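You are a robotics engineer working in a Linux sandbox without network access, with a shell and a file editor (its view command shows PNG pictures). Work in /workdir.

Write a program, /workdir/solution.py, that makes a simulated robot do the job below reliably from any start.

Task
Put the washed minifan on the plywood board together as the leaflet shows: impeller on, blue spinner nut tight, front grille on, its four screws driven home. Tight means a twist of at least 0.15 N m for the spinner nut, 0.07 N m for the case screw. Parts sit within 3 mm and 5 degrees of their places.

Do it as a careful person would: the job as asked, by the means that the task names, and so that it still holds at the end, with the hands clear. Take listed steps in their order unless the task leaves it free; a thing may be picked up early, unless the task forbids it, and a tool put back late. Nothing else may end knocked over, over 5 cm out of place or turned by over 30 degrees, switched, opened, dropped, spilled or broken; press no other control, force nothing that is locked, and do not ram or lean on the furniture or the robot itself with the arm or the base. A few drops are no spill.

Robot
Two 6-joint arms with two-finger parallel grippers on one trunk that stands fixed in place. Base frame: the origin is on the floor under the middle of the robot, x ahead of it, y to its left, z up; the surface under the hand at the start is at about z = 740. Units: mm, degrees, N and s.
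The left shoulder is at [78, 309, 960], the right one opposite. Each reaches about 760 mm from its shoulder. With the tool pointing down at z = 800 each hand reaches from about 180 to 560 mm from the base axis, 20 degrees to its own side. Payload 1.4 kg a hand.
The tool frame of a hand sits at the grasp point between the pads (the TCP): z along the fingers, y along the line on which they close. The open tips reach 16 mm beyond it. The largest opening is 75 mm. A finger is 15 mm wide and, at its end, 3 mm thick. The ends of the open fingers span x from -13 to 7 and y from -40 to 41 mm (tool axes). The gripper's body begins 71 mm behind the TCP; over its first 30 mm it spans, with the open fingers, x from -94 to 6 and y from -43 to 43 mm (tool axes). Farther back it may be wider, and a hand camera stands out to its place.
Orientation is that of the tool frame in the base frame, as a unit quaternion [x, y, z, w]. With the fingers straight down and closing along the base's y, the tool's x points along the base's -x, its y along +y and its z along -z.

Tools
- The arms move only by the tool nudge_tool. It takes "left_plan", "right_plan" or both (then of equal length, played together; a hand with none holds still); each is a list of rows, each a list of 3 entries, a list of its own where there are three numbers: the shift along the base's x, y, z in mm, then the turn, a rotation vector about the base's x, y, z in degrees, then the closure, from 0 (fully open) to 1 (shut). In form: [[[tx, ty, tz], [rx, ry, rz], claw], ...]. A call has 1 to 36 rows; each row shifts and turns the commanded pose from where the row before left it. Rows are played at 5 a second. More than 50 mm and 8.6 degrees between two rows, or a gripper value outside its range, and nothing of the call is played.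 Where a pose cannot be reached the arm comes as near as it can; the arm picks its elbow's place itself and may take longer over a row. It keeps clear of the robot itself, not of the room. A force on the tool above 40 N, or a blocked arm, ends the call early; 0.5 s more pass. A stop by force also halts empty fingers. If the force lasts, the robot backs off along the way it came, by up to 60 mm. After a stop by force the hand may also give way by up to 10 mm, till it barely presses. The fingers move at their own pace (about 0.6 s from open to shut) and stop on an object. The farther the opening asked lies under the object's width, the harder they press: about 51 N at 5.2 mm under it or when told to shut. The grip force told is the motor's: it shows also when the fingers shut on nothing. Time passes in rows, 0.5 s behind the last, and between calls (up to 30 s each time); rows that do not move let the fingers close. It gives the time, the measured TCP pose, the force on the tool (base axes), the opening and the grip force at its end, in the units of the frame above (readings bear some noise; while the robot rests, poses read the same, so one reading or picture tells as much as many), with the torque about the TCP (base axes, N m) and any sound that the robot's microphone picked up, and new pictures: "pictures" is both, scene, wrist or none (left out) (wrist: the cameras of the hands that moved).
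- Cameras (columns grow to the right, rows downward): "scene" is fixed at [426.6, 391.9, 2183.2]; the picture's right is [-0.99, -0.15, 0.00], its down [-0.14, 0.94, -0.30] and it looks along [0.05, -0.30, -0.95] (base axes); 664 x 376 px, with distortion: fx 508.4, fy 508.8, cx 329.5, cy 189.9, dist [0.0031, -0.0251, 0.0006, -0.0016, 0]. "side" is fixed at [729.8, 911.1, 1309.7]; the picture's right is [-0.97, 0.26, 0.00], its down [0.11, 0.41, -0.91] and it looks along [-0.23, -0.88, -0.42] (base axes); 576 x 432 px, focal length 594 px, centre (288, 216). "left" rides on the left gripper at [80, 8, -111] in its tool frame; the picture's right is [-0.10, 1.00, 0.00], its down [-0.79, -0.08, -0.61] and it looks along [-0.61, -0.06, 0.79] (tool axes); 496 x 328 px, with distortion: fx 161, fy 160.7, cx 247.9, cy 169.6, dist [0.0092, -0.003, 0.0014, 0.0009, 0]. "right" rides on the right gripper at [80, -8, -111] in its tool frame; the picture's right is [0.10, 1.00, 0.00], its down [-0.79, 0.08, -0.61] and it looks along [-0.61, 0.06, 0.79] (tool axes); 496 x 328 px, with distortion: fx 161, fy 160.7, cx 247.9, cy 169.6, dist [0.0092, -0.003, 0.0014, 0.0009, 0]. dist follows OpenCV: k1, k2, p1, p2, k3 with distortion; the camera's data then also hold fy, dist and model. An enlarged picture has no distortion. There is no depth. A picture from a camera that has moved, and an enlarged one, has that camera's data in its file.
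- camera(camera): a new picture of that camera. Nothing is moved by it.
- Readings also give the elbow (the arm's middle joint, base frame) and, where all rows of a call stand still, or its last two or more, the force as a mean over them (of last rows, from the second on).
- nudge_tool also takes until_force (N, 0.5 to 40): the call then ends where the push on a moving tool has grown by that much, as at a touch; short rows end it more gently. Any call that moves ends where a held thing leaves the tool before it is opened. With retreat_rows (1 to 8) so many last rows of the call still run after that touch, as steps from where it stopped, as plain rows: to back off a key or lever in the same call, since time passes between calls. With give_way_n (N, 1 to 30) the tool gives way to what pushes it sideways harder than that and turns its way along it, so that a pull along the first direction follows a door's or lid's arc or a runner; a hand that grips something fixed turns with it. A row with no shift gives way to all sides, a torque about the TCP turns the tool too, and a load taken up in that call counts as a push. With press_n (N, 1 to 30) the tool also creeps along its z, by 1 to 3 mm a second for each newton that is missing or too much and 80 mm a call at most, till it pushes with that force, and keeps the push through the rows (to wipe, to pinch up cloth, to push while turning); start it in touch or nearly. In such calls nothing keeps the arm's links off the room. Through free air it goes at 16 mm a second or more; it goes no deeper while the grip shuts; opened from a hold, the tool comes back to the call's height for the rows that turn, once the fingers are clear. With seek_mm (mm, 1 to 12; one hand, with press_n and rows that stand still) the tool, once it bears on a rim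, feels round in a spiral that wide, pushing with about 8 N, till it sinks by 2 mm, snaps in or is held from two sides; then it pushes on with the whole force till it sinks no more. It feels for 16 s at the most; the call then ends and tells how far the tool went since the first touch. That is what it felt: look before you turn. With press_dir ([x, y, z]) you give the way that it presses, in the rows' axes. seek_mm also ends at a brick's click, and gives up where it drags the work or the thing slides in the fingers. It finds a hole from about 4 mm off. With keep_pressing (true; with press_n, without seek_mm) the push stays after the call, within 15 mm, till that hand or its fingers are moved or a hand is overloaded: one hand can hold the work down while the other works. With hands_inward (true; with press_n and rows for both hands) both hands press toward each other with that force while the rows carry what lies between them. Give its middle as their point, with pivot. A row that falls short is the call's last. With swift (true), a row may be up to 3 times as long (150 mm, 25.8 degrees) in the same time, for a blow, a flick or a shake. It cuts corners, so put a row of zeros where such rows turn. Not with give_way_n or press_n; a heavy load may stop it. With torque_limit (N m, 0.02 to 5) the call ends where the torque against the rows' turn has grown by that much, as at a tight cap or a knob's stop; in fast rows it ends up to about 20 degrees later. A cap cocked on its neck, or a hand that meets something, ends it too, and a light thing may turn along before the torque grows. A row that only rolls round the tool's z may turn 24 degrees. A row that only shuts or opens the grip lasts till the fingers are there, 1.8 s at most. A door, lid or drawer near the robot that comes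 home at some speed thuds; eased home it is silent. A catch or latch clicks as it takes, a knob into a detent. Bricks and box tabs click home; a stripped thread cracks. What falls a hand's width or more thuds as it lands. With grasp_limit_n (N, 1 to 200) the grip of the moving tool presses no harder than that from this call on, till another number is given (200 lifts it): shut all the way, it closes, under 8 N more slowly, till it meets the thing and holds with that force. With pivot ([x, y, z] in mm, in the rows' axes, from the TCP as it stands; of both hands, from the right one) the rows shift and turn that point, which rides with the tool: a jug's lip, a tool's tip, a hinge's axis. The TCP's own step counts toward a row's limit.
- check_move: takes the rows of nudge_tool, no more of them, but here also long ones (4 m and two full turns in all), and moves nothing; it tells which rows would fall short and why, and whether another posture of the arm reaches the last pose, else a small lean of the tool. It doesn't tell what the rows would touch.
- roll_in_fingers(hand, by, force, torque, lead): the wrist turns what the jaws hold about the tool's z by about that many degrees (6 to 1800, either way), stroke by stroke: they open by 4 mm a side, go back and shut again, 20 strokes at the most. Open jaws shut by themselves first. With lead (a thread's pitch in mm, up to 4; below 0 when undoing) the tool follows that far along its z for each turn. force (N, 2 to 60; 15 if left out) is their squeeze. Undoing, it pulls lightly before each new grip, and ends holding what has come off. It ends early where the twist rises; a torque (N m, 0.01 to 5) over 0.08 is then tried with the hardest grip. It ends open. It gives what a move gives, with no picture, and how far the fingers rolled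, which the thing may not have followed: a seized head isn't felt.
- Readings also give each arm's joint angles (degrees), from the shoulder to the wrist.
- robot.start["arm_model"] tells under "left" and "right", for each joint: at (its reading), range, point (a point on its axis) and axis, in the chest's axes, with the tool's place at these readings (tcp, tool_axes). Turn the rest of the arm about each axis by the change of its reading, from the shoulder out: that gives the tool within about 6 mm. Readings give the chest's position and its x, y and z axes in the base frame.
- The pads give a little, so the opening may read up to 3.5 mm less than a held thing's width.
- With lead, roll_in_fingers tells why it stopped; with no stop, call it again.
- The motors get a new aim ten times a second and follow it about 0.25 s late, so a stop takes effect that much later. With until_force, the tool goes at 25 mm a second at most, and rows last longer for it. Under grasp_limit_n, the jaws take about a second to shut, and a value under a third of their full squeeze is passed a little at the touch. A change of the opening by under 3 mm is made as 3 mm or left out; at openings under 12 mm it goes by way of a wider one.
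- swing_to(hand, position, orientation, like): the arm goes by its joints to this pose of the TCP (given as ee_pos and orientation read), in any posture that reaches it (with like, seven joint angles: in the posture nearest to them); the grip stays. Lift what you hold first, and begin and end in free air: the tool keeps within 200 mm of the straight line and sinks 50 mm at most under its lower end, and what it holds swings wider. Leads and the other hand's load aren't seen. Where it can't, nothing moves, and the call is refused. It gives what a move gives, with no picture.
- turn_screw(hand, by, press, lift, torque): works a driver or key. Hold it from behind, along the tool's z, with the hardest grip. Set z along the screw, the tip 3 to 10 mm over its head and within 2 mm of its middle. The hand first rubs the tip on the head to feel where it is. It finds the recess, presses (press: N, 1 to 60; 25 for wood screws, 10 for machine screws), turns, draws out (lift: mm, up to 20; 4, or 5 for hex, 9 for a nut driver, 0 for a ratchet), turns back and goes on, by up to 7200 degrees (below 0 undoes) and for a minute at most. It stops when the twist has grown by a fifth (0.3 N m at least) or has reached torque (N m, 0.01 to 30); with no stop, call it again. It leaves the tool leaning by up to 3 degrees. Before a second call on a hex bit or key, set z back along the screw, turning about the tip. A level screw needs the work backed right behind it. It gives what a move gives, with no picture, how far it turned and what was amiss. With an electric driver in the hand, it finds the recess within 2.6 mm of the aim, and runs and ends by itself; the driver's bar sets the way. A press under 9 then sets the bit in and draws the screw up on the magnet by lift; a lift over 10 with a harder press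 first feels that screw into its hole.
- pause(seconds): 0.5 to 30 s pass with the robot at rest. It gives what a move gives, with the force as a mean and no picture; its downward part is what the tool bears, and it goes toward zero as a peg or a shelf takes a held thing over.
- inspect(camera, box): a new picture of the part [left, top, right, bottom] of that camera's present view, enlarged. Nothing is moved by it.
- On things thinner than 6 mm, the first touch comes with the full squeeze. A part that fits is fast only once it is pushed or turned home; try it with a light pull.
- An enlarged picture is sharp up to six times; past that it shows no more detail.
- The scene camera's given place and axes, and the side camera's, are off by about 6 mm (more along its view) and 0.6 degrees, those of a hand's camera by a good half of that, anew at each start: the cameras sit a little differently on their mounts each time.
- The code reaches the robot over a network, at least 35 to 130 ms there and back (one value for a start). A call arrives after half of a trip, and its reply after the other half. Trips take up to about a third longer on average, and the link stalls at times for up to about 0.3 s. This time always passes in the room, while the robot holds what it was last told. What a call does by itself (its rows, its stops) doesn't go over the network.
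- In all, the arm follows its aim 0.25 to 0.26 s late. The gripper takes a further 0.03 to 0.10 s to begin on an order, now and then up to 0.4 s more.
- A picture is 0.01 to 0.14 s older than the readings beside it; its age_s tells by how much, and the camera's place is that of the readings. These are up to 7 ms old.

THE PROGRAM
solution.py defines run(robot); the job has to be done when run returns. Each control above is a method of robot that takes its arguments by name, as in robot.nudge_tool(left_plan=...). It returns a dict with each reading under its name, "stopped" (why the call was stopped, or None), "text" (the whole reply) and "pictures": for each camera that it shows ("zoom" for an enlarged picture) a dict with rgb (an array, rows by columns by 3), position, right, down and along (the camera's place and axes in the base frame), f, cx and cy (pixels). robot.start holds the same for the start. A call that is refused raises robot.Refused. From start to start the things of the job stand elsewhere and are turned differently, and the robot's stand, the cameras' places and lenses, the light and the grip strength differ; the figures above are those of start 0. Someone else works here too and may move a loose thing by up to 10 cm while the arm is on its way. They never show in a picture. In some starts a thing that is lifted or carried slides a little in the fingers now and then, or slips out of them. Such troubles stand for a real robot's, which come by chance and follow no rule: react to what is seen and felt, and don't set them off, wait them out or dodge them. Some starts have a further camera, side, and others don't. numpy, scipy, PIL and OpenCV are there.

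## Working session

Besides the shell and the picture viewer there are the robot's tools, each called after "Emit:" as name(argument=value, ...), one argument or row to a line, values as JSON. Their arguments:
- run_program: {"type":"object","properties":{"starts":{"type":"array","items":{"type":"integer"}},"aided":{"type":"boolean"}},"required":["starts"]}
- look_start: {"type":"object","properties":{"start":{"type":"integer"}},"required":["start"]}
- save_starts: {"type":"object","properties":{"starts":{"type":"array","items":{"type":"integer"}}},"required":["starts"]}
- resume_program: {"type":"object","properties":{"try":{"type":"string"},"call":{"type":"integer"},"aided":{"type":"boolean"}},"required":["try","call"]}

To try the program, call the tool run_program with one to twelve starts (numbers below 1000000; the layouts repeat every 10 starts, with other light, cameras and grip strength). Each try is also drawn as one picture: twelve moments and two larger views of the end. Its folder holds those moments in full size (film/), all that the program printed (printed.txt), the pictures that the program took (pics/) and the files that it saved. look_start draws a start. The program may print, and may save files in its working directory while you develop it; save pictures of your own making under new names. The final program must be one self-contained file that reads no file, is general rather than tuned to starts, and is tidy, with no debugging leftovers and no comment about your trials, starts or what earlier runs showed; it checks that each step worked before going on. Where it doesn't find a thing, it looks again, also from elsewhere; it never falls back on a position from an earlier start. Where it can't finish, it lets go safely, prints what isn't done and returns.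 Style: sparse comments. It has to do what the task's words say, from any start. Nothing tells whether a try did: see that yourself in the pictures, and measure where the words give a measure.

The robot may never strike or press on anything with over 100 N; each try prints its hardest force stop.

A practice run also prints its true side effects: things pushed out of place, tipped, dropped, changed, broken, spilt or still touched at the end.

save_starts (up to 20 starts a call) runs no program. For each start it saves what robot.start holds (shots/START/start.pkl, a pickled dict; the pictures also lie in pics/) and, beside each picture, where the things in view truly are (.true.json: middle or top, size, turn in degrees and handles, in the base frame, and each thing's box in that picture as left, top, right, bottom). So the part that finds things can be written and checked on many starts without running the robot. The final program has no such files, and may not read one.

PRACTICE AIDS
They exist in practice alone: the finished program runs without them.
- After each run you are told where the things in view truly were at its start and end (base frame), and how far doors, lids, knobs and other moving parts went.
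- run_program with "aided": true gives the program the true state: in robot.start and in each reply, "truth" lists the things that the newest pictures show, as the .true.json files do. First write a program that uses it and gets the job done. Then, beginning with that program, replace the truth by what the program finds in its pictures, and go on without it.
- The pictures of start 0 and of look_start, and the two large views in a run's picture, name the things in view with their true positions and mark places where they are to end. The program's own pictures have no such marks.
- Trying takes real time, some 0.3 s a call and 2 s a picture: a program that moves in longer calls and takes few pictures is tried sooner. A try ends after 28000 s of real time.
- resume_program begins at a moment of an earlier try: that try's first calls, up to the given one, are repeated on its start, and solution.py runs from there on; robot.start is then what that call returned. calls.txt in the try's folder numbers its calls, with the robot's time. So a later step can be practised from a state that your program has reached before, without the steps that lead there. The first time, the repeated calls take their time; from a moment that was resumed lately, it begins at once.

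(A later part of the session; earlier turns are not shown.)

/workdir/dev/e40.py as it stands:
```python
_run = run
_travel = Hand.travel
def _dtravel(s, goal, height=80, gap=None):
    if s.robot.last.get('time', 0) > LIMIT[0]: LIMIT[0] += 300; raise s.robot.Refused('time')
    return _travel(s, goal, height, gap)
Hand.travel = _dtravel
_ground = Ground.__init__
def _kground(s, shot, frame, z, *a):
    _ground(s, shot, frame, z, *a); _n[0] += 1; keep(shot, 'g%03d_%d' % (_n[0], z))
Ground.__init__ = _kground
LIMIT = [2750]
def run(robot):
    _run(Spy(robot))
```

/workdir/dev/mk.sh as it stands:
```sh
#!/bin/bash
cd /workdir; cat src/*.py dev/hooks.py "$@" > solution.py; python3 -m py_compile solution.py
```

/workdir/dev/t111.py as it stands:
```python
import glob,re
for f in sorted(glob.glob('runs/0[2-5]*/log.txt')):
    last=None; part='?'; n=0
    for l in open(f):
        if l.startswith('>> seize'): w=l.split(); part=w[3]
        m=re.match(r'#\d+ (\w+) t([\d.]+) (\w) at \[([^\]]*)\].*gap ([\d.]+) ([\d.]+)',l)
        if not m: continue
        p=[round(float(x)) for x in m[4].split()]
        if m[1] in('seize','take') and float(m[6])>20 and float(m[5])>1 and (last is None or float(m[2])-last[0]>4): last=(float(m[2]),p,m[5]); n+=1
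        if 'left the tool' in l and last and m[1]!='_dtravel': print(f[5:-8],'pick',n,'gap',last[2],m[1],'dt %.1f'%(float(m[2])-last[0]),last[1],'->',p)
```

View /workdir/v/a.png

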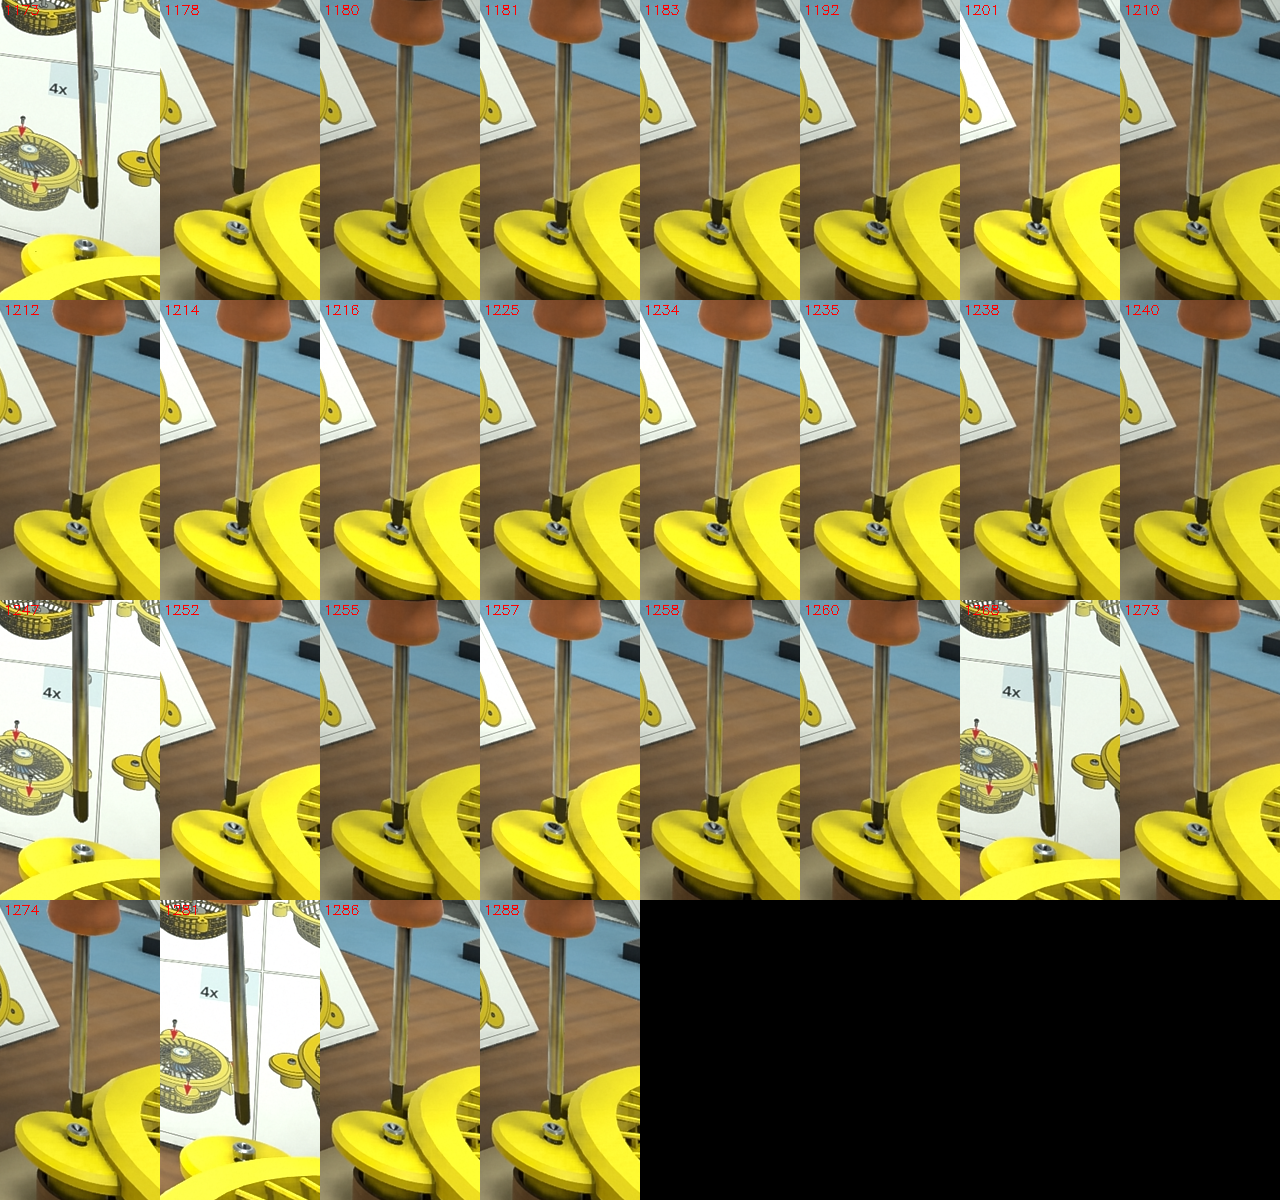

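```bash
cd /workdir; cp solution.py old/solution_053.py; cmp solution.py runs/053_start140/solution.py && echo same; cat dev/hooks.py; sed -i 's/^LIMIT = \[2750\]/LIMIT = [2700]/' dev/e40.py; dev/mk.sh dev/watch.py dev/e40.py
```

```text
same


# ======== development only
import pickle, time, sys
np.set_printoptions(precision=2, suppress=True, linewidth=190)
_log = None; _n = [0]; _t0 = time.time()
def log(*a):
    global _log
    _log = _log or open('log.txt', 'w')
    print(*a, file=_log, flush=True)
class Spy:
    def __init__(s, r): s.r = r; s.n = 0; s.last = r.start
    def __getattr__(s, k):
        f = getattr(s.r, k)
        if not callable(f) or k == 'Refused': return f
        def g(**kw):
            o = f(**kw); s.n += 1; s.last = o
            if k == 'check_move' and 'fall short' in o['text']: log('   check', s.n, len(list(kw.values())[0]), o['text'][:170].replace('\n', ' '))
            return o
        return g
def truth(o):
    th = {}
    for t in o.get('truth', []): th.setdefault(t['name'], []).append(t)
    return th
_move = Hand.move
def _lmove(s, *a, **k):
    r = _move(s, *a, **k); o = s.reply; b = inv(s.board) @ s.pose
    log('#%d %s t%.1f %s at' % (s.robot.n, sys._getframe(1).f_code.co_name, o['time'], s.side[0]), b[:3, 3], 'err', s.reading[:3, 3] - s.aim[:3, 3], rotvec(s.reading @ inv(s.aim)),
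        'F', s.force, 'M', o[s.side + '_moment'], 'gap', s.gap, o[s.side + '_grasp_force'], r or '', note(o))
    return r
Hand.move = _lmove
_fit = Fit.__init__
def _lfit(s, shot, model, guess, doubt, tries=4):
    t = time.time(); _fit(s, shot, model, guess, doubt, tries); _n[0] += 1
    name = 'f%03d_%s' % (_n[0], model.__name__.strip('<>'))
    log('   ', name, 'score %.2f n %d' % (s.score, s.count), 'off', offset(guess, s.pose), '%.1fs' % (time.time() - t))
    pickle.dump(dict(rgb=cv2.imencode('.png', shot.rgb.astype(np.uint8))[1], free=cv2.imencode('.png', shot.free)[1], f=shot.f, centre=shot.centre, camera=shot.camera, guess=guess, doubt=doubt, tries=tries,
                     pose=s.pose, score=s.score, information=s.information, meta=getattr(shot, 'meta', None), model=model.__name__, pixel=Edges(shot, model, s.pose).pixel), open(name + '.pkl', 'wb'))
Fit.__init__ = _lfit
_sil = Silhouette.__init__
def _lsil(s, shot, poses, reach):
    t = time.time(); _sil(s, shot, poses, reach); _n[0] += 1; name = 's%03d_%d' % (_n[0], reach); B = shot.meta['board']; m = at(s.pose, MID_SCREW)
    near = [(np.array(t['centre']) - m, t['tilt']) for t in LAST.get('case screw', []) if norm(np.array(t['centre']) - m) < 25]
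    log('   ', name, 'score %.2f' % s.score, at(inv(B), m), 'z %.1f hd %.0f' % (s.pose[2, 2], heading((inv(B) @ s.pose)[:3, 2])), 'moved', m - at(poses[0], MID_SCREW), near, '%.1fs' % (time.time() - t))
    px = shot.pixel(at(s.pose, np.vstack([cylinder(2.5, 0, 1), cylinder(4.5, 14, 18)])))
    pickle.dump(dict(rgb=cv2.imencode('.png', shot.rgb.astype(np.uint8))[1], free=cv2.imencode('.png', shot.free)[1], f=shot.f, centre=shot.centre, camera=shot.camera, poses=poses, reach=reach,
                     pose=s.pose, score=s.score, meta=shot.meta, pixel=px, true=LAST.get('case screw')), open(name + '.pkl', 'wb'))
Silhouette.__init__ = _lsil
def keep(shot, name):
    pickle.dump(dict(rgb=cv2.imencode('.png', shot.rgb.astype(np.uint8))[1], free=cv2.imencode('.png', shot.free)[1], f=shot.f, centre=shot.centre, camera=shot.camera, meta=getattr(shot, 'meta', None)), open(name + '.pkl', 'wb'))
def true_board(o):
    t = truth(o).get('fan board'); return t and (t[0]['centre'], t[0]['yaw'])
def note(o):
    return ' | '.join(l for l in o['text'].split('\n') if not l.startswith(('left_', 'right_', 'time:', 'chest', 'truth', 'left joints', 'right joints')) and l.strip())[:330]
import base64, zlib
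def checkpoint(robot, name, hands, **more):
    st = {h.side: {k: v for k, v in h.__dict__.items() if k not in ('robot', 'reply', 'wide', 'claw_')} for h in hands}
    for h in hands: st[h.side]['wide'] = (h.wide.f, h.wide.centre, h.wide.free.shape)
    pickle.dump(dict(call=robot.n, hands=st, more=more), open('ck_%s.pkl' % name, 'wb')); log('CHECKPOINT', name, robot.n)
def restore(robot):
    d = pickle.loads(base64.b64decode(STATE)); hs = []; robot.n = d['call']
    for side in ('left', 'right'):
        h = Hand.__new__(Hand); h.__dict__.update(d['hands'][side]); h.robot = robot; f, c, sh = h.wide
        h.wide = Shot(dict(rgb=np.zeros(sh + (3,)), f=f, cx=c[0], cy=c[1]), np.eye(4)); h.reply = robot.start; hs.append(h)
    return hs[0], hs[1], d['more']
def tell(robot, *names):
    for t in robot.last.get('truth', []):
        if t['name'] in names: log('      TRUE', t['name'], t['centre'], t['yaw'], t['tilt'], t['foot_top_z'])
def snap(hand, name, point, radius):
    s = hand.shot(point, radius); keep(s, name); return s
_shot = Hand.shot
def _lshot(s, *a, **k):
    r = _shot(s, *a, **k); o = s.robot.last; z = o['pictures']['zoom']
    r.meta = dict(side=s.side, base=s.base, joints=s.joints, bias=s.bias, mount=s.mount, board=s.board, gap=s.gap, aim=s.aim, q7=s.reply[s.side + '_joint angles'], nominal=Shot(z).camera, hand=s.pose)
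    return r
Hand.shot = _lshot
def which(robot):
    return {(427, 392, 2183): 0, (-199, 170, 1553): 1, (663, -369, 1670): 2, (495, -937, 1241): 3, (-372, 214, 1212): 4, (483, 953, 1227): 5, (186, 120, 1801): 6, (109, -720, 1111): 7, (-183, 270, 1545): 8, (190, -966, 1233): 9, (894, 807, 1130): 10, (702, 894, 1215): 11, (316, 79, 1820): 12, (515, -924, 1279): 13, (636, 1013, 1180): 14, (-556, -30, 1401): 15, (118, -960, 1170): 16, (244, -753, 1199): 17, (-376, 247, 1176): 18, (355, -676, 1396): 19}.get(tuple(round(x) for x in robot.start['pictures']['scene']['position']), -1)
```

Emit:
run_program(
  starts=[136,140,143,144,145,146,147,148,149,150,151,152],
  aided=true,
)

```text
start 136: the program ran to its end; ended at 2282 s after 1748 calls; force stops 0; side effects: none; picture: runs/054_start136/film.png
truly, at the start (base frame, mm): fan impeller middle [627.0, -197.0, 769.0], turned -105.0 degrees; front grille middle [671.0, 267.0, 773.0], turned -105.0 degrees; spinner nut middle [507.0, 181.0, 763.0], turned -105.0 degrees; case screw middle [491.0, -125.0, 773.0], turned -105.0 degrees; case screw middle [442.0, -112.0, 773.0], turned -105.0 degrees; case screw middle [479.0, -168.0, 773.0], turned -105.0 degrees; case screw middle [431.0, -156.0, 773.0], turned -105.0 degrees; perfume box middle [472.0, -587.0, 758.0], turned -108.0 degrees; soap box middle [442.0, -703.0, 754.0], turned -101.0 degrees; cross screwdriver middle [525.0, -289.0, 769.0], turned -15.0 degrees; hair oil box middle [554.0, -609.0, 757.0], turned -103.0 degrees; night cream box middle [524.0, -725.0, 760.0], turned -98.0 degrees
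truly, at the end (base frame, mm): fan impeller middle [598.0, 31.0, 815.0], turned -72.0 degrees; front grille middle [598.0, 31.0, 853.0], turned -103.0 degrees; spinner nut middle [597.0, 31.0, 839.0], turned -79.0 degrees; case screw middle [506.0, -26.0, 842.0], turned -152.0 degrees; perfume box middle [472.0, -587.0, 758.0], turned -108.0 degrees; cross screwdriver middle [524.0, -286.0, 769.0], turned -14.0 degrees; hair oil box middle [554.0, -609.0, 757.0], turned -103.0 degrees; soap box middle [442.0, -703.0, 754.0], turned -101.0 degrees; night cream box middle [524.0, -725.0, 760.0], turned -98.0 degrees
Done: board in reach.
Done: impeller on.
Done: spinner nut tight.
Done: grille on.
Done: screws in.
Done: screws driven home.
Done: left hand empty.
Done: left hand clear.
Done: right hand empty.
Done: board back.
Done: screwdriver back.
Done: right hand clear.

start 140: the program ran to its end; ended at 2166 s after 1635 calls; force stops 0; side effects: none; picture: runs/054_start140/film.png
truly, at the start (base frame, mm): fan impeller middle [490.0, -245.0, 769.0], turned -139.0 degrees; front grille middle [790.0, 112.0, 773.0], turned -139.0 degrees; spinner nut middle [606.0, 134.0, 763.0], turned -139.0 degrees; case screw middle [418.0, -108.0, 773.0], turned -139.0 degrees; case screw middle [386.0, -70.0, 773.0], turned -139.0 degrees; case screw middle [384.0, -138.0, 773.0], turned -139.0 degrees; case screw middle [352.0, -100.0, 773.0], turned -139.0 degrees; cross screwdriver middle [353.0, -263.0, 769.0], turned -49.0 degrees; motor cage middle [606.0, -58.0, 797.0], turned -139.0 degrees; perfume box middle [140.0, -479.0, 758.0], turned -142.0 degrees; fan board middle [600.0, -51.0, 780.0], turned -139.0 degrees; hair oil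 box middle [196.0, -543.0, 757.0], turned -137.0 degrees
truly, at the end (base frame, mm): fan impeller middle [595.0, -52.0, 815.0], turned 122.0 degrees; front grille middle [594.0, -52.0, 853.0], turned -139.0 degrees; spinner nut middle [594.0, -51.0, 839.0], turned -108.0 degrees; case screw middle [487.0, -44.0, 842.0], turned 132.0 degrees; hair oil box middle [196.0, -543.0, 757.0], turned -137.0 degrees; serum box middle [251.0, -608.0, 755.0], turned -136.0 degrees; perfume box middle [140.0, -479.0, 758.0], turned -142.0 degrees; cross screwdriver middle [353.0, -264.0, 769.0], turned -49.0 degrees; mascara box middle [307.0, -672.0, 751.0], turned -134.0 degrees; night cream box middle [105.0, -621.0, 760.0], turned -132.0 degrees; powder box middle [160.0, -686.0, 751.0], turned -145.0 degrees; lipstick box middle [215.0, -750.0, 752.0], turned -143.0 degrees
Done: board in reach.
Done: impeller on.
Done: spinner nut tight.
Done: grille on.
Done: screws in.
Done: screws driven home.
Done: left hand empty.
Done: left hand clear.
Done: right hand empty.
Done: board back.
Done: screwdriver back.
Done: right hand clear.

start 143: the program ran to its end; ended at 2505 s after 1811 calls; force stops 0; side effects: none; picture: runs/054_start143/film.png
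truly, at the start (base frame, mm): fan impeller middle [656.0, -107.0, 769.0], turned -95.0 degrees; front grille middle [625.0, 358.0, 773.0], turned -95.0 degrees; spinner nut middle [477.0, 247.0, 763.0], turned -95.0 degrees; case screw middle [510.0, -57.0, 773.0], turned -95.0 degrees; case screw middle [460.0, -53.0, 773.0], turned -95.0 degrees; case screw middle [506.0, -102.0, 773.0], turned -95.0 degrees; case screw middle [456.0, -97.0, 773.0], turned -95.0 degrees; perfume box middle [566.0, -517.0, 758.0], turned -98.0 degrees; soap box middle [555.0, -636.0, 754.0], turned -91.0 degrees
truly, at the end (base frame, mm): fan impeller middle [609.0, 119.0, 815.0], turned -64.0 degrees; front grille middle [608.0, 118.0, 853.0], turned -95.0 degrees; spinner nut middle [609.0, 118.0, 839.0], turned -70.0 degrees; case screw middle [691.0, 187.0, 842.0], turned -134.0 degrees; case screw middle [540.0, 201.0, 842.0], turned -123.0 degrees; case screw middle [677.0, 36.0, 842.0], turned -152.0 degrees; case screw middle [526.0, 50.0, 842.0], turned -136.0 degrees; perfume box middle [566.0, -517.0, 758.0], turned -98.0 degrees; soap box middle [555.0, -636.0, 754.0], turned -91.0 degrees; cross screwdriver middle [579.0, -204.0, 769.0], turned -5.0 degrees; hair oil box middle [651.0, -525.0, 757.0], turned -93.0 degrees
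Done: board in reach.
Done: impeller on.
Done: spinner nut tight.
Done: grille on.
Done: screws in.
Done: screws driven home.
Done: left hand empty.
Done: left hand clear.
Done: right hand empty.
Done: board back.
Done: screwdriver back.
Done: right hand clear.

start 144: the program ran to its end; ended at 2233 s after 1596 calls; force stops 0; side effects: none; picture: runs/054_start144/film.png
truly, at the start (base frame, mm): fan impeller middle [525.0, -180.0, 769.0], turned -135.0 degrees; front grille middle [796.0, 199.0, 773.0], turned -135.0 degrees; spinner nut middle [618.0, 223.0, 763.0], turned -77.0 degrees; case screw middle [443.0, -50.0, 773.0], turned -135.0 degrees; case screw middle [407.0, -14.0, 773.0], turned -135.0 degrees; case screw middle [411.0, -82.0, 773.0], turned -135.0 degrees; case screw middle [376.0, -46.0, 773.0], turned -135.0 degrees; cross screwdriver middle [390.0, -209.0, 769.0], turned -45.0 degrees; motor cage middle [626.0, 16.0, 797.0], turned -135.0 degrees; fan board middle [620.0, 22.0, 780.0], turned -135.0 degrees; perfume box middle [195.0, -441.0, 758.0], turned -138.0 degrees
truly, at the end (base frame, mm): fan impeller middle [623.0, 25.0, 815.0], turned 91.0 degrees; front grille middle [624.0, 25.0, 853.0], turned -135.0 degrees; spinner nut middle [623.0, 25.0, 839.0], turned -45.0 degrees; case screw middle [623.0, -83.0, 842.0], turned 162.0 degrees; hair oil box middle [255.0, -501.0, 757.0], turned -133.0 degrees; serum box middle [316.0, -561.0, 755.0], turned -132.0 degrees; perfume box middle [195.0, -441.0, 758.0], turned -138.0 degrees; mascara box middle [376.0, -620.0, 751.0], turned -130.0 degrees; night cream box middle [171.0, -586.0, 760.0], turned -128.0 degrees; powder box middle [231.0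, -646.0, 751.0], turned -141.0 degrees; cross screwdriver middle [395.0, -204.0, 769.0], turned -44.0 degrees; lipstick box middle [291.0, -706.0, 752.0], turned -139.0 degrees
Done: board in reach.
Done: impeller on.
Done: spinner nut tight.
Done: grille on.
Done: screws in.
Done: screws driven home.
Done: left hand empty.
Done: left hand clear.
Done: right hand empty.
Done: board back.
Done: screwdriver back.
Done: right hand clear.

start 145: the program ran to its end; ended at 783 s after 552 calls; force stops 0; side effects: none; picture: runs/054_start145/film.png
truly, at the start (base frame, mm): fan impeller middle [497.0, -250.0, 769.0], turned -139.0 degrees; front grille middle [771.0, 85.0, 773.0], turned -140.0 degrees; spinner nut middle [611.0, 130.0, 763.0], turned -139.0 degrees; case screw middle [425.0, -114.0, 773.0], turned -139.0 degrees; case screw middle [392.0, -76.0, 773.0], turned -139.0 degrees; case screw middle [391.0, -143.0, 773.0], turned -139.0 degrees; case screw middle [358.0, -105.0, 773.0], turned -139.0 degrees; cross screwdriver middle [361.0, -268.0, 769.0], turned -49.0 degrees; perfume box middle [149.0, -485.0, 758.0], turned -142.0 degrees; motor cage middle [612.0, -62.0, 797.0], turned -139.0 degrees; fan board middle [607.0, -56.0, 780.0], turned -139.0 degrees
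truly, at the end (base frame, mm): fan impeller middle [614.0, -55.0, 815.0], turned -178.0 degrees; front grille middle [615.0, -54.0, 854.0], turned -140.0 degrees; spinner nut middle [614.0, -55.0, 839.0], turned -127.0 degrees; case screw middle [721.0, -64.0, 846.0], turned -148.0 degrees; case screw middle [623.0, 52.0, 846.0], turned -139.0 degrees; case screw middle [605.0, -162.0, 846.0], turned -167.0 degrees; case screw middle [507.0, -46.0, 846.0], turned -173.0 degrees; hair oil box middle [204.0, -549.0, 757.0], turned -137.0 degrees; perfume box middle [149.0, -485.0, 758.0], turned -142.0 degrees; serum box middle [260.0, -613.0, 755.0], turned -136.0 degrees; mascara box middle [316.0, -678.0, 751.0], turned -134.0 degrees; night cream box middle [114.0, -628.0, 760.0], turned -132.0 degrees; powder box middle [169.0, -692.0, 751.0], turned -145.0 degrees; lipstick box middle [225.0, -756.0, 752.0], turned -143.0 degrees; cross screwdriver middle [508.0, -168.0, 762.0], turned -94.0 degrees
Done: board in reach.
Done: impeller on.
Done: spinner nut tight.
Done: grille on.
Done: screws in.
Not done: screws driven home (the screwdriver lies out of reach).
Done: left hand empty.
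Done: left hand clear.
Done: right hand empty.
Done: board back.
Not done: screwdriver back (the screwdriver lies out of reach).
Done: right hand clear.

start 146: the program ran to its end; ended at 2029 s after 1502 calls; force stops 0; side effects: none; picture: runs/054_start146/film.png
truly, at the start (base frame, mm): fan impeller middle [627.0, -197.0, 769.0], turned -105.0 degrees; front grille middle [671.0, 267.0, 773.0], turned -105.0 degrees; spinner nut middle [507.0, 181.0, 763.0], turned -105.0 degrees; case screw middle [491.0, -125.0, 773.0], turned -105.0 degrees; case screw middle [479.0, -168.0, 773.0], turned -105.0 degrees; case screw middle [431.0, -156.0, 773.0], turned -105.0 degrees; perfume box middle [472.0, -587.0, 758.0], turned -108.0 degrees; soap box middle [442.0, -703.0, 754.0], turned -101.0 degrees; cross screwdriver middle [525.0, -289.0, 769.0], turned -15.0 degrees; hair oil box middle [554.0, -609.0, 757.0], turned -103.0 degrees; night cream box middle [524.0, -725.0, 760.0], turned -98.0 degrees
truly, at the end (base frame, mm): fan impeller middle [605.0, 33.0, 815.0], turned -120.0 degrees; front grille middle [605.0, 32.0, 853.0], turned -104.0 degrees; spinner nut middle [605.0, 33.0, 839.0], turned -81.0 degrees; case screw middle [697.0, 89.0, 842.0], turned -130.0 degrees; case screw middle [549.0, 125.0, 842.0], turned -124.0 degrees; case screw middle [513.0, -23.0, 842.0], turned -159.0 degrees; perfume box middle [472.0, -587.0, 758.0], turned -108.0 degrees; cross screwdriver middle [524.0, -284.0, 769.0], turned -13.0 degrees; hair oil box middle [554.0, -609.0, 757.0], turned -103.0 degrees; soap box middle [442.0, -703.0, 754.0], turned -101.0 degrees; night cream box middle [524.0, -725.0, 760.0], turned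 -98.0 degrees; serum box middle [637.0, -631.0, 755.0], turned -102.0 degrees
Done: board in reach.
Done: impeller on.
Done: spinner nut tight.
Done: grille on.
Done: screws in.
Done: screws driven home.
Done: left hand empty.
Done: left hand clear.
Done: right hand empty.
Done: board back.
Done: screwdriver back.
Done: right hand clear.

start 147: the program ran to its end; ended at 3136 s after 2390 calls; force stops 0; side effects: none; picture: runs/054_start147/film.png
truly, at the start (base frame, mm): fan impeller middle [614.0, -230.0, 769.0], turned -101.0 degrees; front grille middle [630.0, 236.0, 773.0], turned -101.0 degrees; spinner nut middle [465.0, 151.0, 763.0], turned -26.0 degrees; case screw middle [474.0, -167.0, 773.0], turned -101.0 degrees; case screw middle [425.0, -157.0, 773.0], turned -101.0 degrees; case screw middle [465.0, -211.0, 773.0], turned -101.0 degrees; case screw middle [416.0, -201.0, 773.0], turned -101.0 degrees; cross screwdriver middle [518.0, -328.0, 769.0], turned -11.0 degrees; motor cage middle [590.0, -11.0, 797.0], turned -101.0 degrees; fan board middle [581.0, -10.0, 780.0], turned -101.0 degrees
truly, at the end (base frame, mm): fan impeller middle [575.0, -20.0, 815.0], turned -64.0 degrees; front grille middle [576.0, -20.0, 853.0], turned -101.0 degrees; spinner nut middle [575.0, -20.0, 839.0], turned 1.0 degrees; case screw middle [515.0, 69.0, 842.0], turned -137.0 degrees; case screw middle [486.0, -80.0, 842.0], turned -140.0 degrees; cross screwdriver middle [513.0, -336.0, 769.0], turned -11.0 degrees; perfume box middle [484.0, -630.0, 758.0], turned -104.0 degrees; hair oil box middle [567.0, -646.0, 757.0], turned -99.0 degrees; soap box middle [460.0, -747.0, 754.0], turned -97.0 degrees
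Done: board in reach.
Done: impeller on.
Done: spinner nut tight.
Done: grille on.
Done: screws in.
Not done: screws driven home (time).
Done: left hand empty.
Not done: left hand clear (time).
Done: right hand empty.
Done: board back.
Done: screwdriver back.
Done: right hand clear.

start 148: the program ran to its end; ended at 2025 s after 1490 calls; force stops 0; side effects: none; picture: runs/054_start148/film.png
truly, at the start (base frame, mm): fan impeller middle [494.0, -202.0, 769.0], turned -137.0 degrees; front grille middle [806.0, 162.0, 773.0], turned -61.0 degrees; spinner nut middle [596.0, 181.0, 763.0], turned -137.0 degrees; case screw middle [384.0, -32.0, 773.0], turned -137.0 degrees; case screw middle [351.0, -62.0, 773.0], turned -137.0 degrees; cross screwdriver middle [359.0, -225.0, 769.0], turned -47.0 degrees; motor cage middle [603.0, -11.0, 797.0], turned -137.0 degrees; fan board middle [598.0, -4.0, 780.0], turned -137.0 degrees; perfume box middle [155.0, -449.0, 758.0], turned -140.0 degrees
truly, at the end (base frame, mm): fan impeller middle [606.0, 0.0, 815.0], turned 24.0 degrees; front grille middle [607.0, -1.0, 853.0], turned -48.0 degrees; spinner nut middle [606.0, 0.0, 839.0], turned -155.0 degrees; case screw middle [601.0, -108.0, 842.0], turned 167.0 degrees; case screw middle [499.0, 5.0, 842.0], turned 142.0 degrees; hair oil box middle [212.0, -511.0, 757.0], turned -135.0 degrees; serum box middle [270.0, -573.0, 755.0], turned -134.0 degrees; perfume box middle [155.0, -449.0, 758.0], turned -140.0 degrees; mascara box middle [328.0, -636.0, 751.0], turned -132.0 degrees; cross screwdriver middle [367.0, -221.0, 769.0], turned -47.0 degrees; night cream box middle [124.0, -593.0, 760.0], turned -130.0 degrees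; powder box middle [182.0, -655.0, 751.0], turned -143.0 degrees; lipstick box middle [240.0, -717.0, 752.0], turned -141.0 degrees
Done: board in reach.
Done: impeller on.
Done: spinner nut tight.
Done: grille on.
Done: screws in.
Done: screws driven home.
Done: left hand empty.
Done: left hand clear.
Done: right hand empty.
Done: board back.
Done: screwdriver back.
Done: right hand clear.

start 149: the program ran to its end; ended at 2005 s after 1481 calls; force stops 0; side effects: none; picture: runs/054_start149/film.png
truly, at the start (base frame, mm): fan impeller middle [668.0, -205.0, 769.0], turned -99.0 degrees; front grille middle [664.0, 261.0, 773.0], turned -99.0 degrees; spinner nut middle [510.0, 159.0, 763.0], turned -99.0 degrees; case screw middle [525.0, -147.0, 773.0], turned -99.0 degrees; case screw middle [475.0, -139.0, 773.0], turned -99.0 degrees; case screw middle [518.0, -192.0, 773.0], turned -99.0 degrees; case screw middle [468.0, -184.0, 773.0], turned -99.0 degrees; perfume box middle [554.0, -609.0, 758.0], turned -102.0 degrees; cross screwdriver middle [576.0, -307.0, 769.0], turned -9.0 degrees
truly, at the end (base frame, mm): fan impeller middle [631.0, 20.0, 815.0], turned -71.0 degrees; front grille middle [630.0, 20.0, 853.0], turned -99.0 degrees; spinner nut middle [631.0, 20.0, 839.0], turned -74.0 degrees; case screw middle [543.0, -43.0, 842.0], turned -138.0 degrees; cross screwdriver middle [578.0, -298.0, 769.0], turned -9.0 degrees; perfume box middle [554.0, -609.0, 758.0], turned -102.0 degrees; soap box middle [535.0, -728.0, 754.0], turned -95.0 degrees; hair oil box middle [638.0, -622.0, 757.0], turned -97.0 degrees
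Done: board in reach.
Done: impeller on.
Done: spinner nut tight.
Done: grille on.
Done: screws in.
Done: screws driven home.
Done: left hand empty.
Done: left hand clear.
Done: right hand empty.
Done: board back.
Done: screwdriver back.
Done: right hand clear.

start 150: the program ran to its end; ended at 2058 s after 1394 calls; force stops 0; side effects: none; picture: runs/054_start150/film.png
truly, at the start (base frame, mm): fan impeller middle [490.0, -245.0, 769.0], turned -139.0 degrees; front grille middle [790.0, 112.0, 773.0], turned -139.0 degrees; spinner nut middle [606.0, 134.0, 763.0], turned -139.0 degrees; case screw middle [418.0, -108.0, 773.0], turned -139.0 degrees; case screw middle [386.0, -70.0, 773.0], turned -139.0 degrees; case screw middle [384.0, -138.0, 773.0], turned -139.0 degrees; case screw middle [352.0, -100.0, 773.0], turned -139.0 degrees; cross screwdriver middle [353.0, -263.0, 769.0], turned -49.0 degrees; motor cage middle [606.0, -58.0, 797.0], turned -139.0 degrees; fan board middle [600.0, -51.0, 780.0], turned -139.0 degrees; perfume box middle [140.0, -479.0, 758.0], turned -142.0 degrees
truly, at the end (base frame, mm): fan impeller middle [601.0, -34.0, 815.0], turned 162.0 degrees; front grille middle [601.0, -33.0, 853.0], turned -142.0 degrees; spinner nut middle [601.0, -34.0, 839.0], turned -131.0 degrees; case screw middle [708.0, -48.0, 842.0], turned 163.0 degrees; case screw middle [615.0, 73.0, 842.0], turned 131.0 degrees; case screw middle [587.0, -141.0, 842.0], turned 139.0 degrees; case screw middle [494.0, -20.0, 842.0], turned 124.0 degrees; hair oil box middle [196.0, -543.0, 757.0], turned -137.0 degrees; serum box middle [251.0, -608.0, 755.0], turned -136.0 degrees; perfume box middle [140.0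, -479.0, 758.0], turned -142.0 degrees; cross screwdriver middle [349.0, -234.0, 769.0], turned -52.0 degrees; mascara box middle [307.0, -672.0, 751.0], turned -134.0 degrees; night cream box middle [105.0, -621.0, 760.0], turned -132.0 degrees; powder box middle [160.0, -686.0, 751.0], turned -145.0 degrees; soap box middle [49.0, -557.0, 754.0], turned -135.0 degrees; lipstick box middle [215.0, -750.0, 752.0], turned -143.0 degrees
Done: board in reach.
Done: impeller on.
Done: spinner nut tight.
Done: grille on.
Done: screws in.
Done: screws driven home.
Done: left hand empty.
Done: left hand clear.
Done: right hand empty.
Done: board back.
Done: screwdriver back.
Done: right hand clear.

start 151: the program ran to its end; ended at 2261 s after 1673 calls; force stops 0; side effects: none; picture: runs/054_start151/film.png
truly, at the start (base frame, mm): fan impeller middle [491.0, -222.0, 769.0], turned -138.0 degrees; front grille middle [784.0, 140.0, 773.0], turned -138.0 degrees; spinner nut middle [580.0, 155.0, 763.0], turned 47.0 degrees; cross screwdriver middle [355.0, -242.0, 769.0], turned -48.0 degrees; motor cage middle [603.0, -33.0, 797.0], turned -138.0 degrees; perfume box middle [146.0, -462.0, 758.0], turned -141.0 degrees; fan board middle [598.0, -26.0, 780.0], turned -138.0 degrees
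truly, at the end (base frame, mm): fan impeller middle [594.0, -26.0, 815.0], turned -160.0 degrees; front grille middle [595.0, -26.0, 853.0], turned -139.0 degrees; spinner nut middle [594.0, -26.0, 839.0], turned 24.0 degrees; case screw middle [487.0, -20.0, 842.0], turned 134.0 degrees; hair oil box middle [203.0, -526.0, 757.0], turned -136.0 degrees; serum box middle [260.0, -589.0, 755.0], turned -135.0 degrees; perfume box middle [146.0, -462.0, 758.0], turned -141.0 degrees; cross screwdriver middle [348.0, -241.0, 769.0], turned -50.0 degrees; mascara box middle [316.0, -652.0, 751.0], turned -133.0 degrees; night cream box middle [113.0, -605.0, 760.0], turned -131.0 degrees; powder box middle [170.0, -669.0, 751.0], turned -144.0 degrees; lipstick box middle [227.0, -732.0, 752.0], turned -142.0 degrees
Done: board in reach.
Done: impeller on.
Done: spinner nut tight.
Done: grille on.
Done: screws in.
Done: screws driven home.
Done: left hand empty.
Done: left hand clear.
Done: right hand empty.
Done: board back.
Done: screwdriver back.
Done: right hand clear.

start 152: the program ran to its end; ended at 2321 s after 1706 calls; force stops 0; side effects: none; picture: runs/054_start152/film.png
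truly, at the start (base frame, mm): fan impeller middle [661.0, -109.0, 769.0], turned -76.0 degrees; front grille middle [480.0, 321.0, 773.0], turned -76.0 degrees; spinner nut middle [377.0, 149.0, 763.0], turned -9.0 degrees; case screw middle [507.0, -110.0, 773.0], turned -76.0 degrees; case screw middle [458.0, -122.0, 773.0], turned -76.0 degrees; case screw middle [517.0, -154.0, 773.0], turned -76.0 degrees; case screw middle [469.0, -166.0, 773.0], turned -76.0 degrees; cross screwdriver middle [615.0, -238.0, 769.0], turned 14.0 degrees; motor cage middle [547.0, 80.0, 797.0], turned -76.0 degrees; fan board middle [539.0, 78.0, 780.0], turned -76.0 degrees
truly, at the end (base frame, mm): fan impeller middle [545.0, 85.0, 815.0], turned -38.0 degrees; front grille middle [545.0, 85.0, 853.0], turned -77.0 degrees; spinner nut middle [546.0, 85.0, 839.0], turned 32.0 degrees; case screw middle [603.0, 176.0, 842.0], turned -119.0 degrees; case screw middle [637.0, 28.0, 842.0], turned -131.0 degrees; case screw middle [488.0, -6.0, 842.0], turned -132.0 degrees; cross screwdriver middle [622.0, -230.0, 769.0], turned 13.0 degrees
Done: board in reach.
Done: impeller on.
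Done: spinner nut tight.
Done: grille on.
Done: screws in.
Done: screws driven home.
Done: left hand empty.
Done: left hand clear.
Done: right hand empty.
Done: board back.
Done: screwdriver back.
Done: right hand clear.
```

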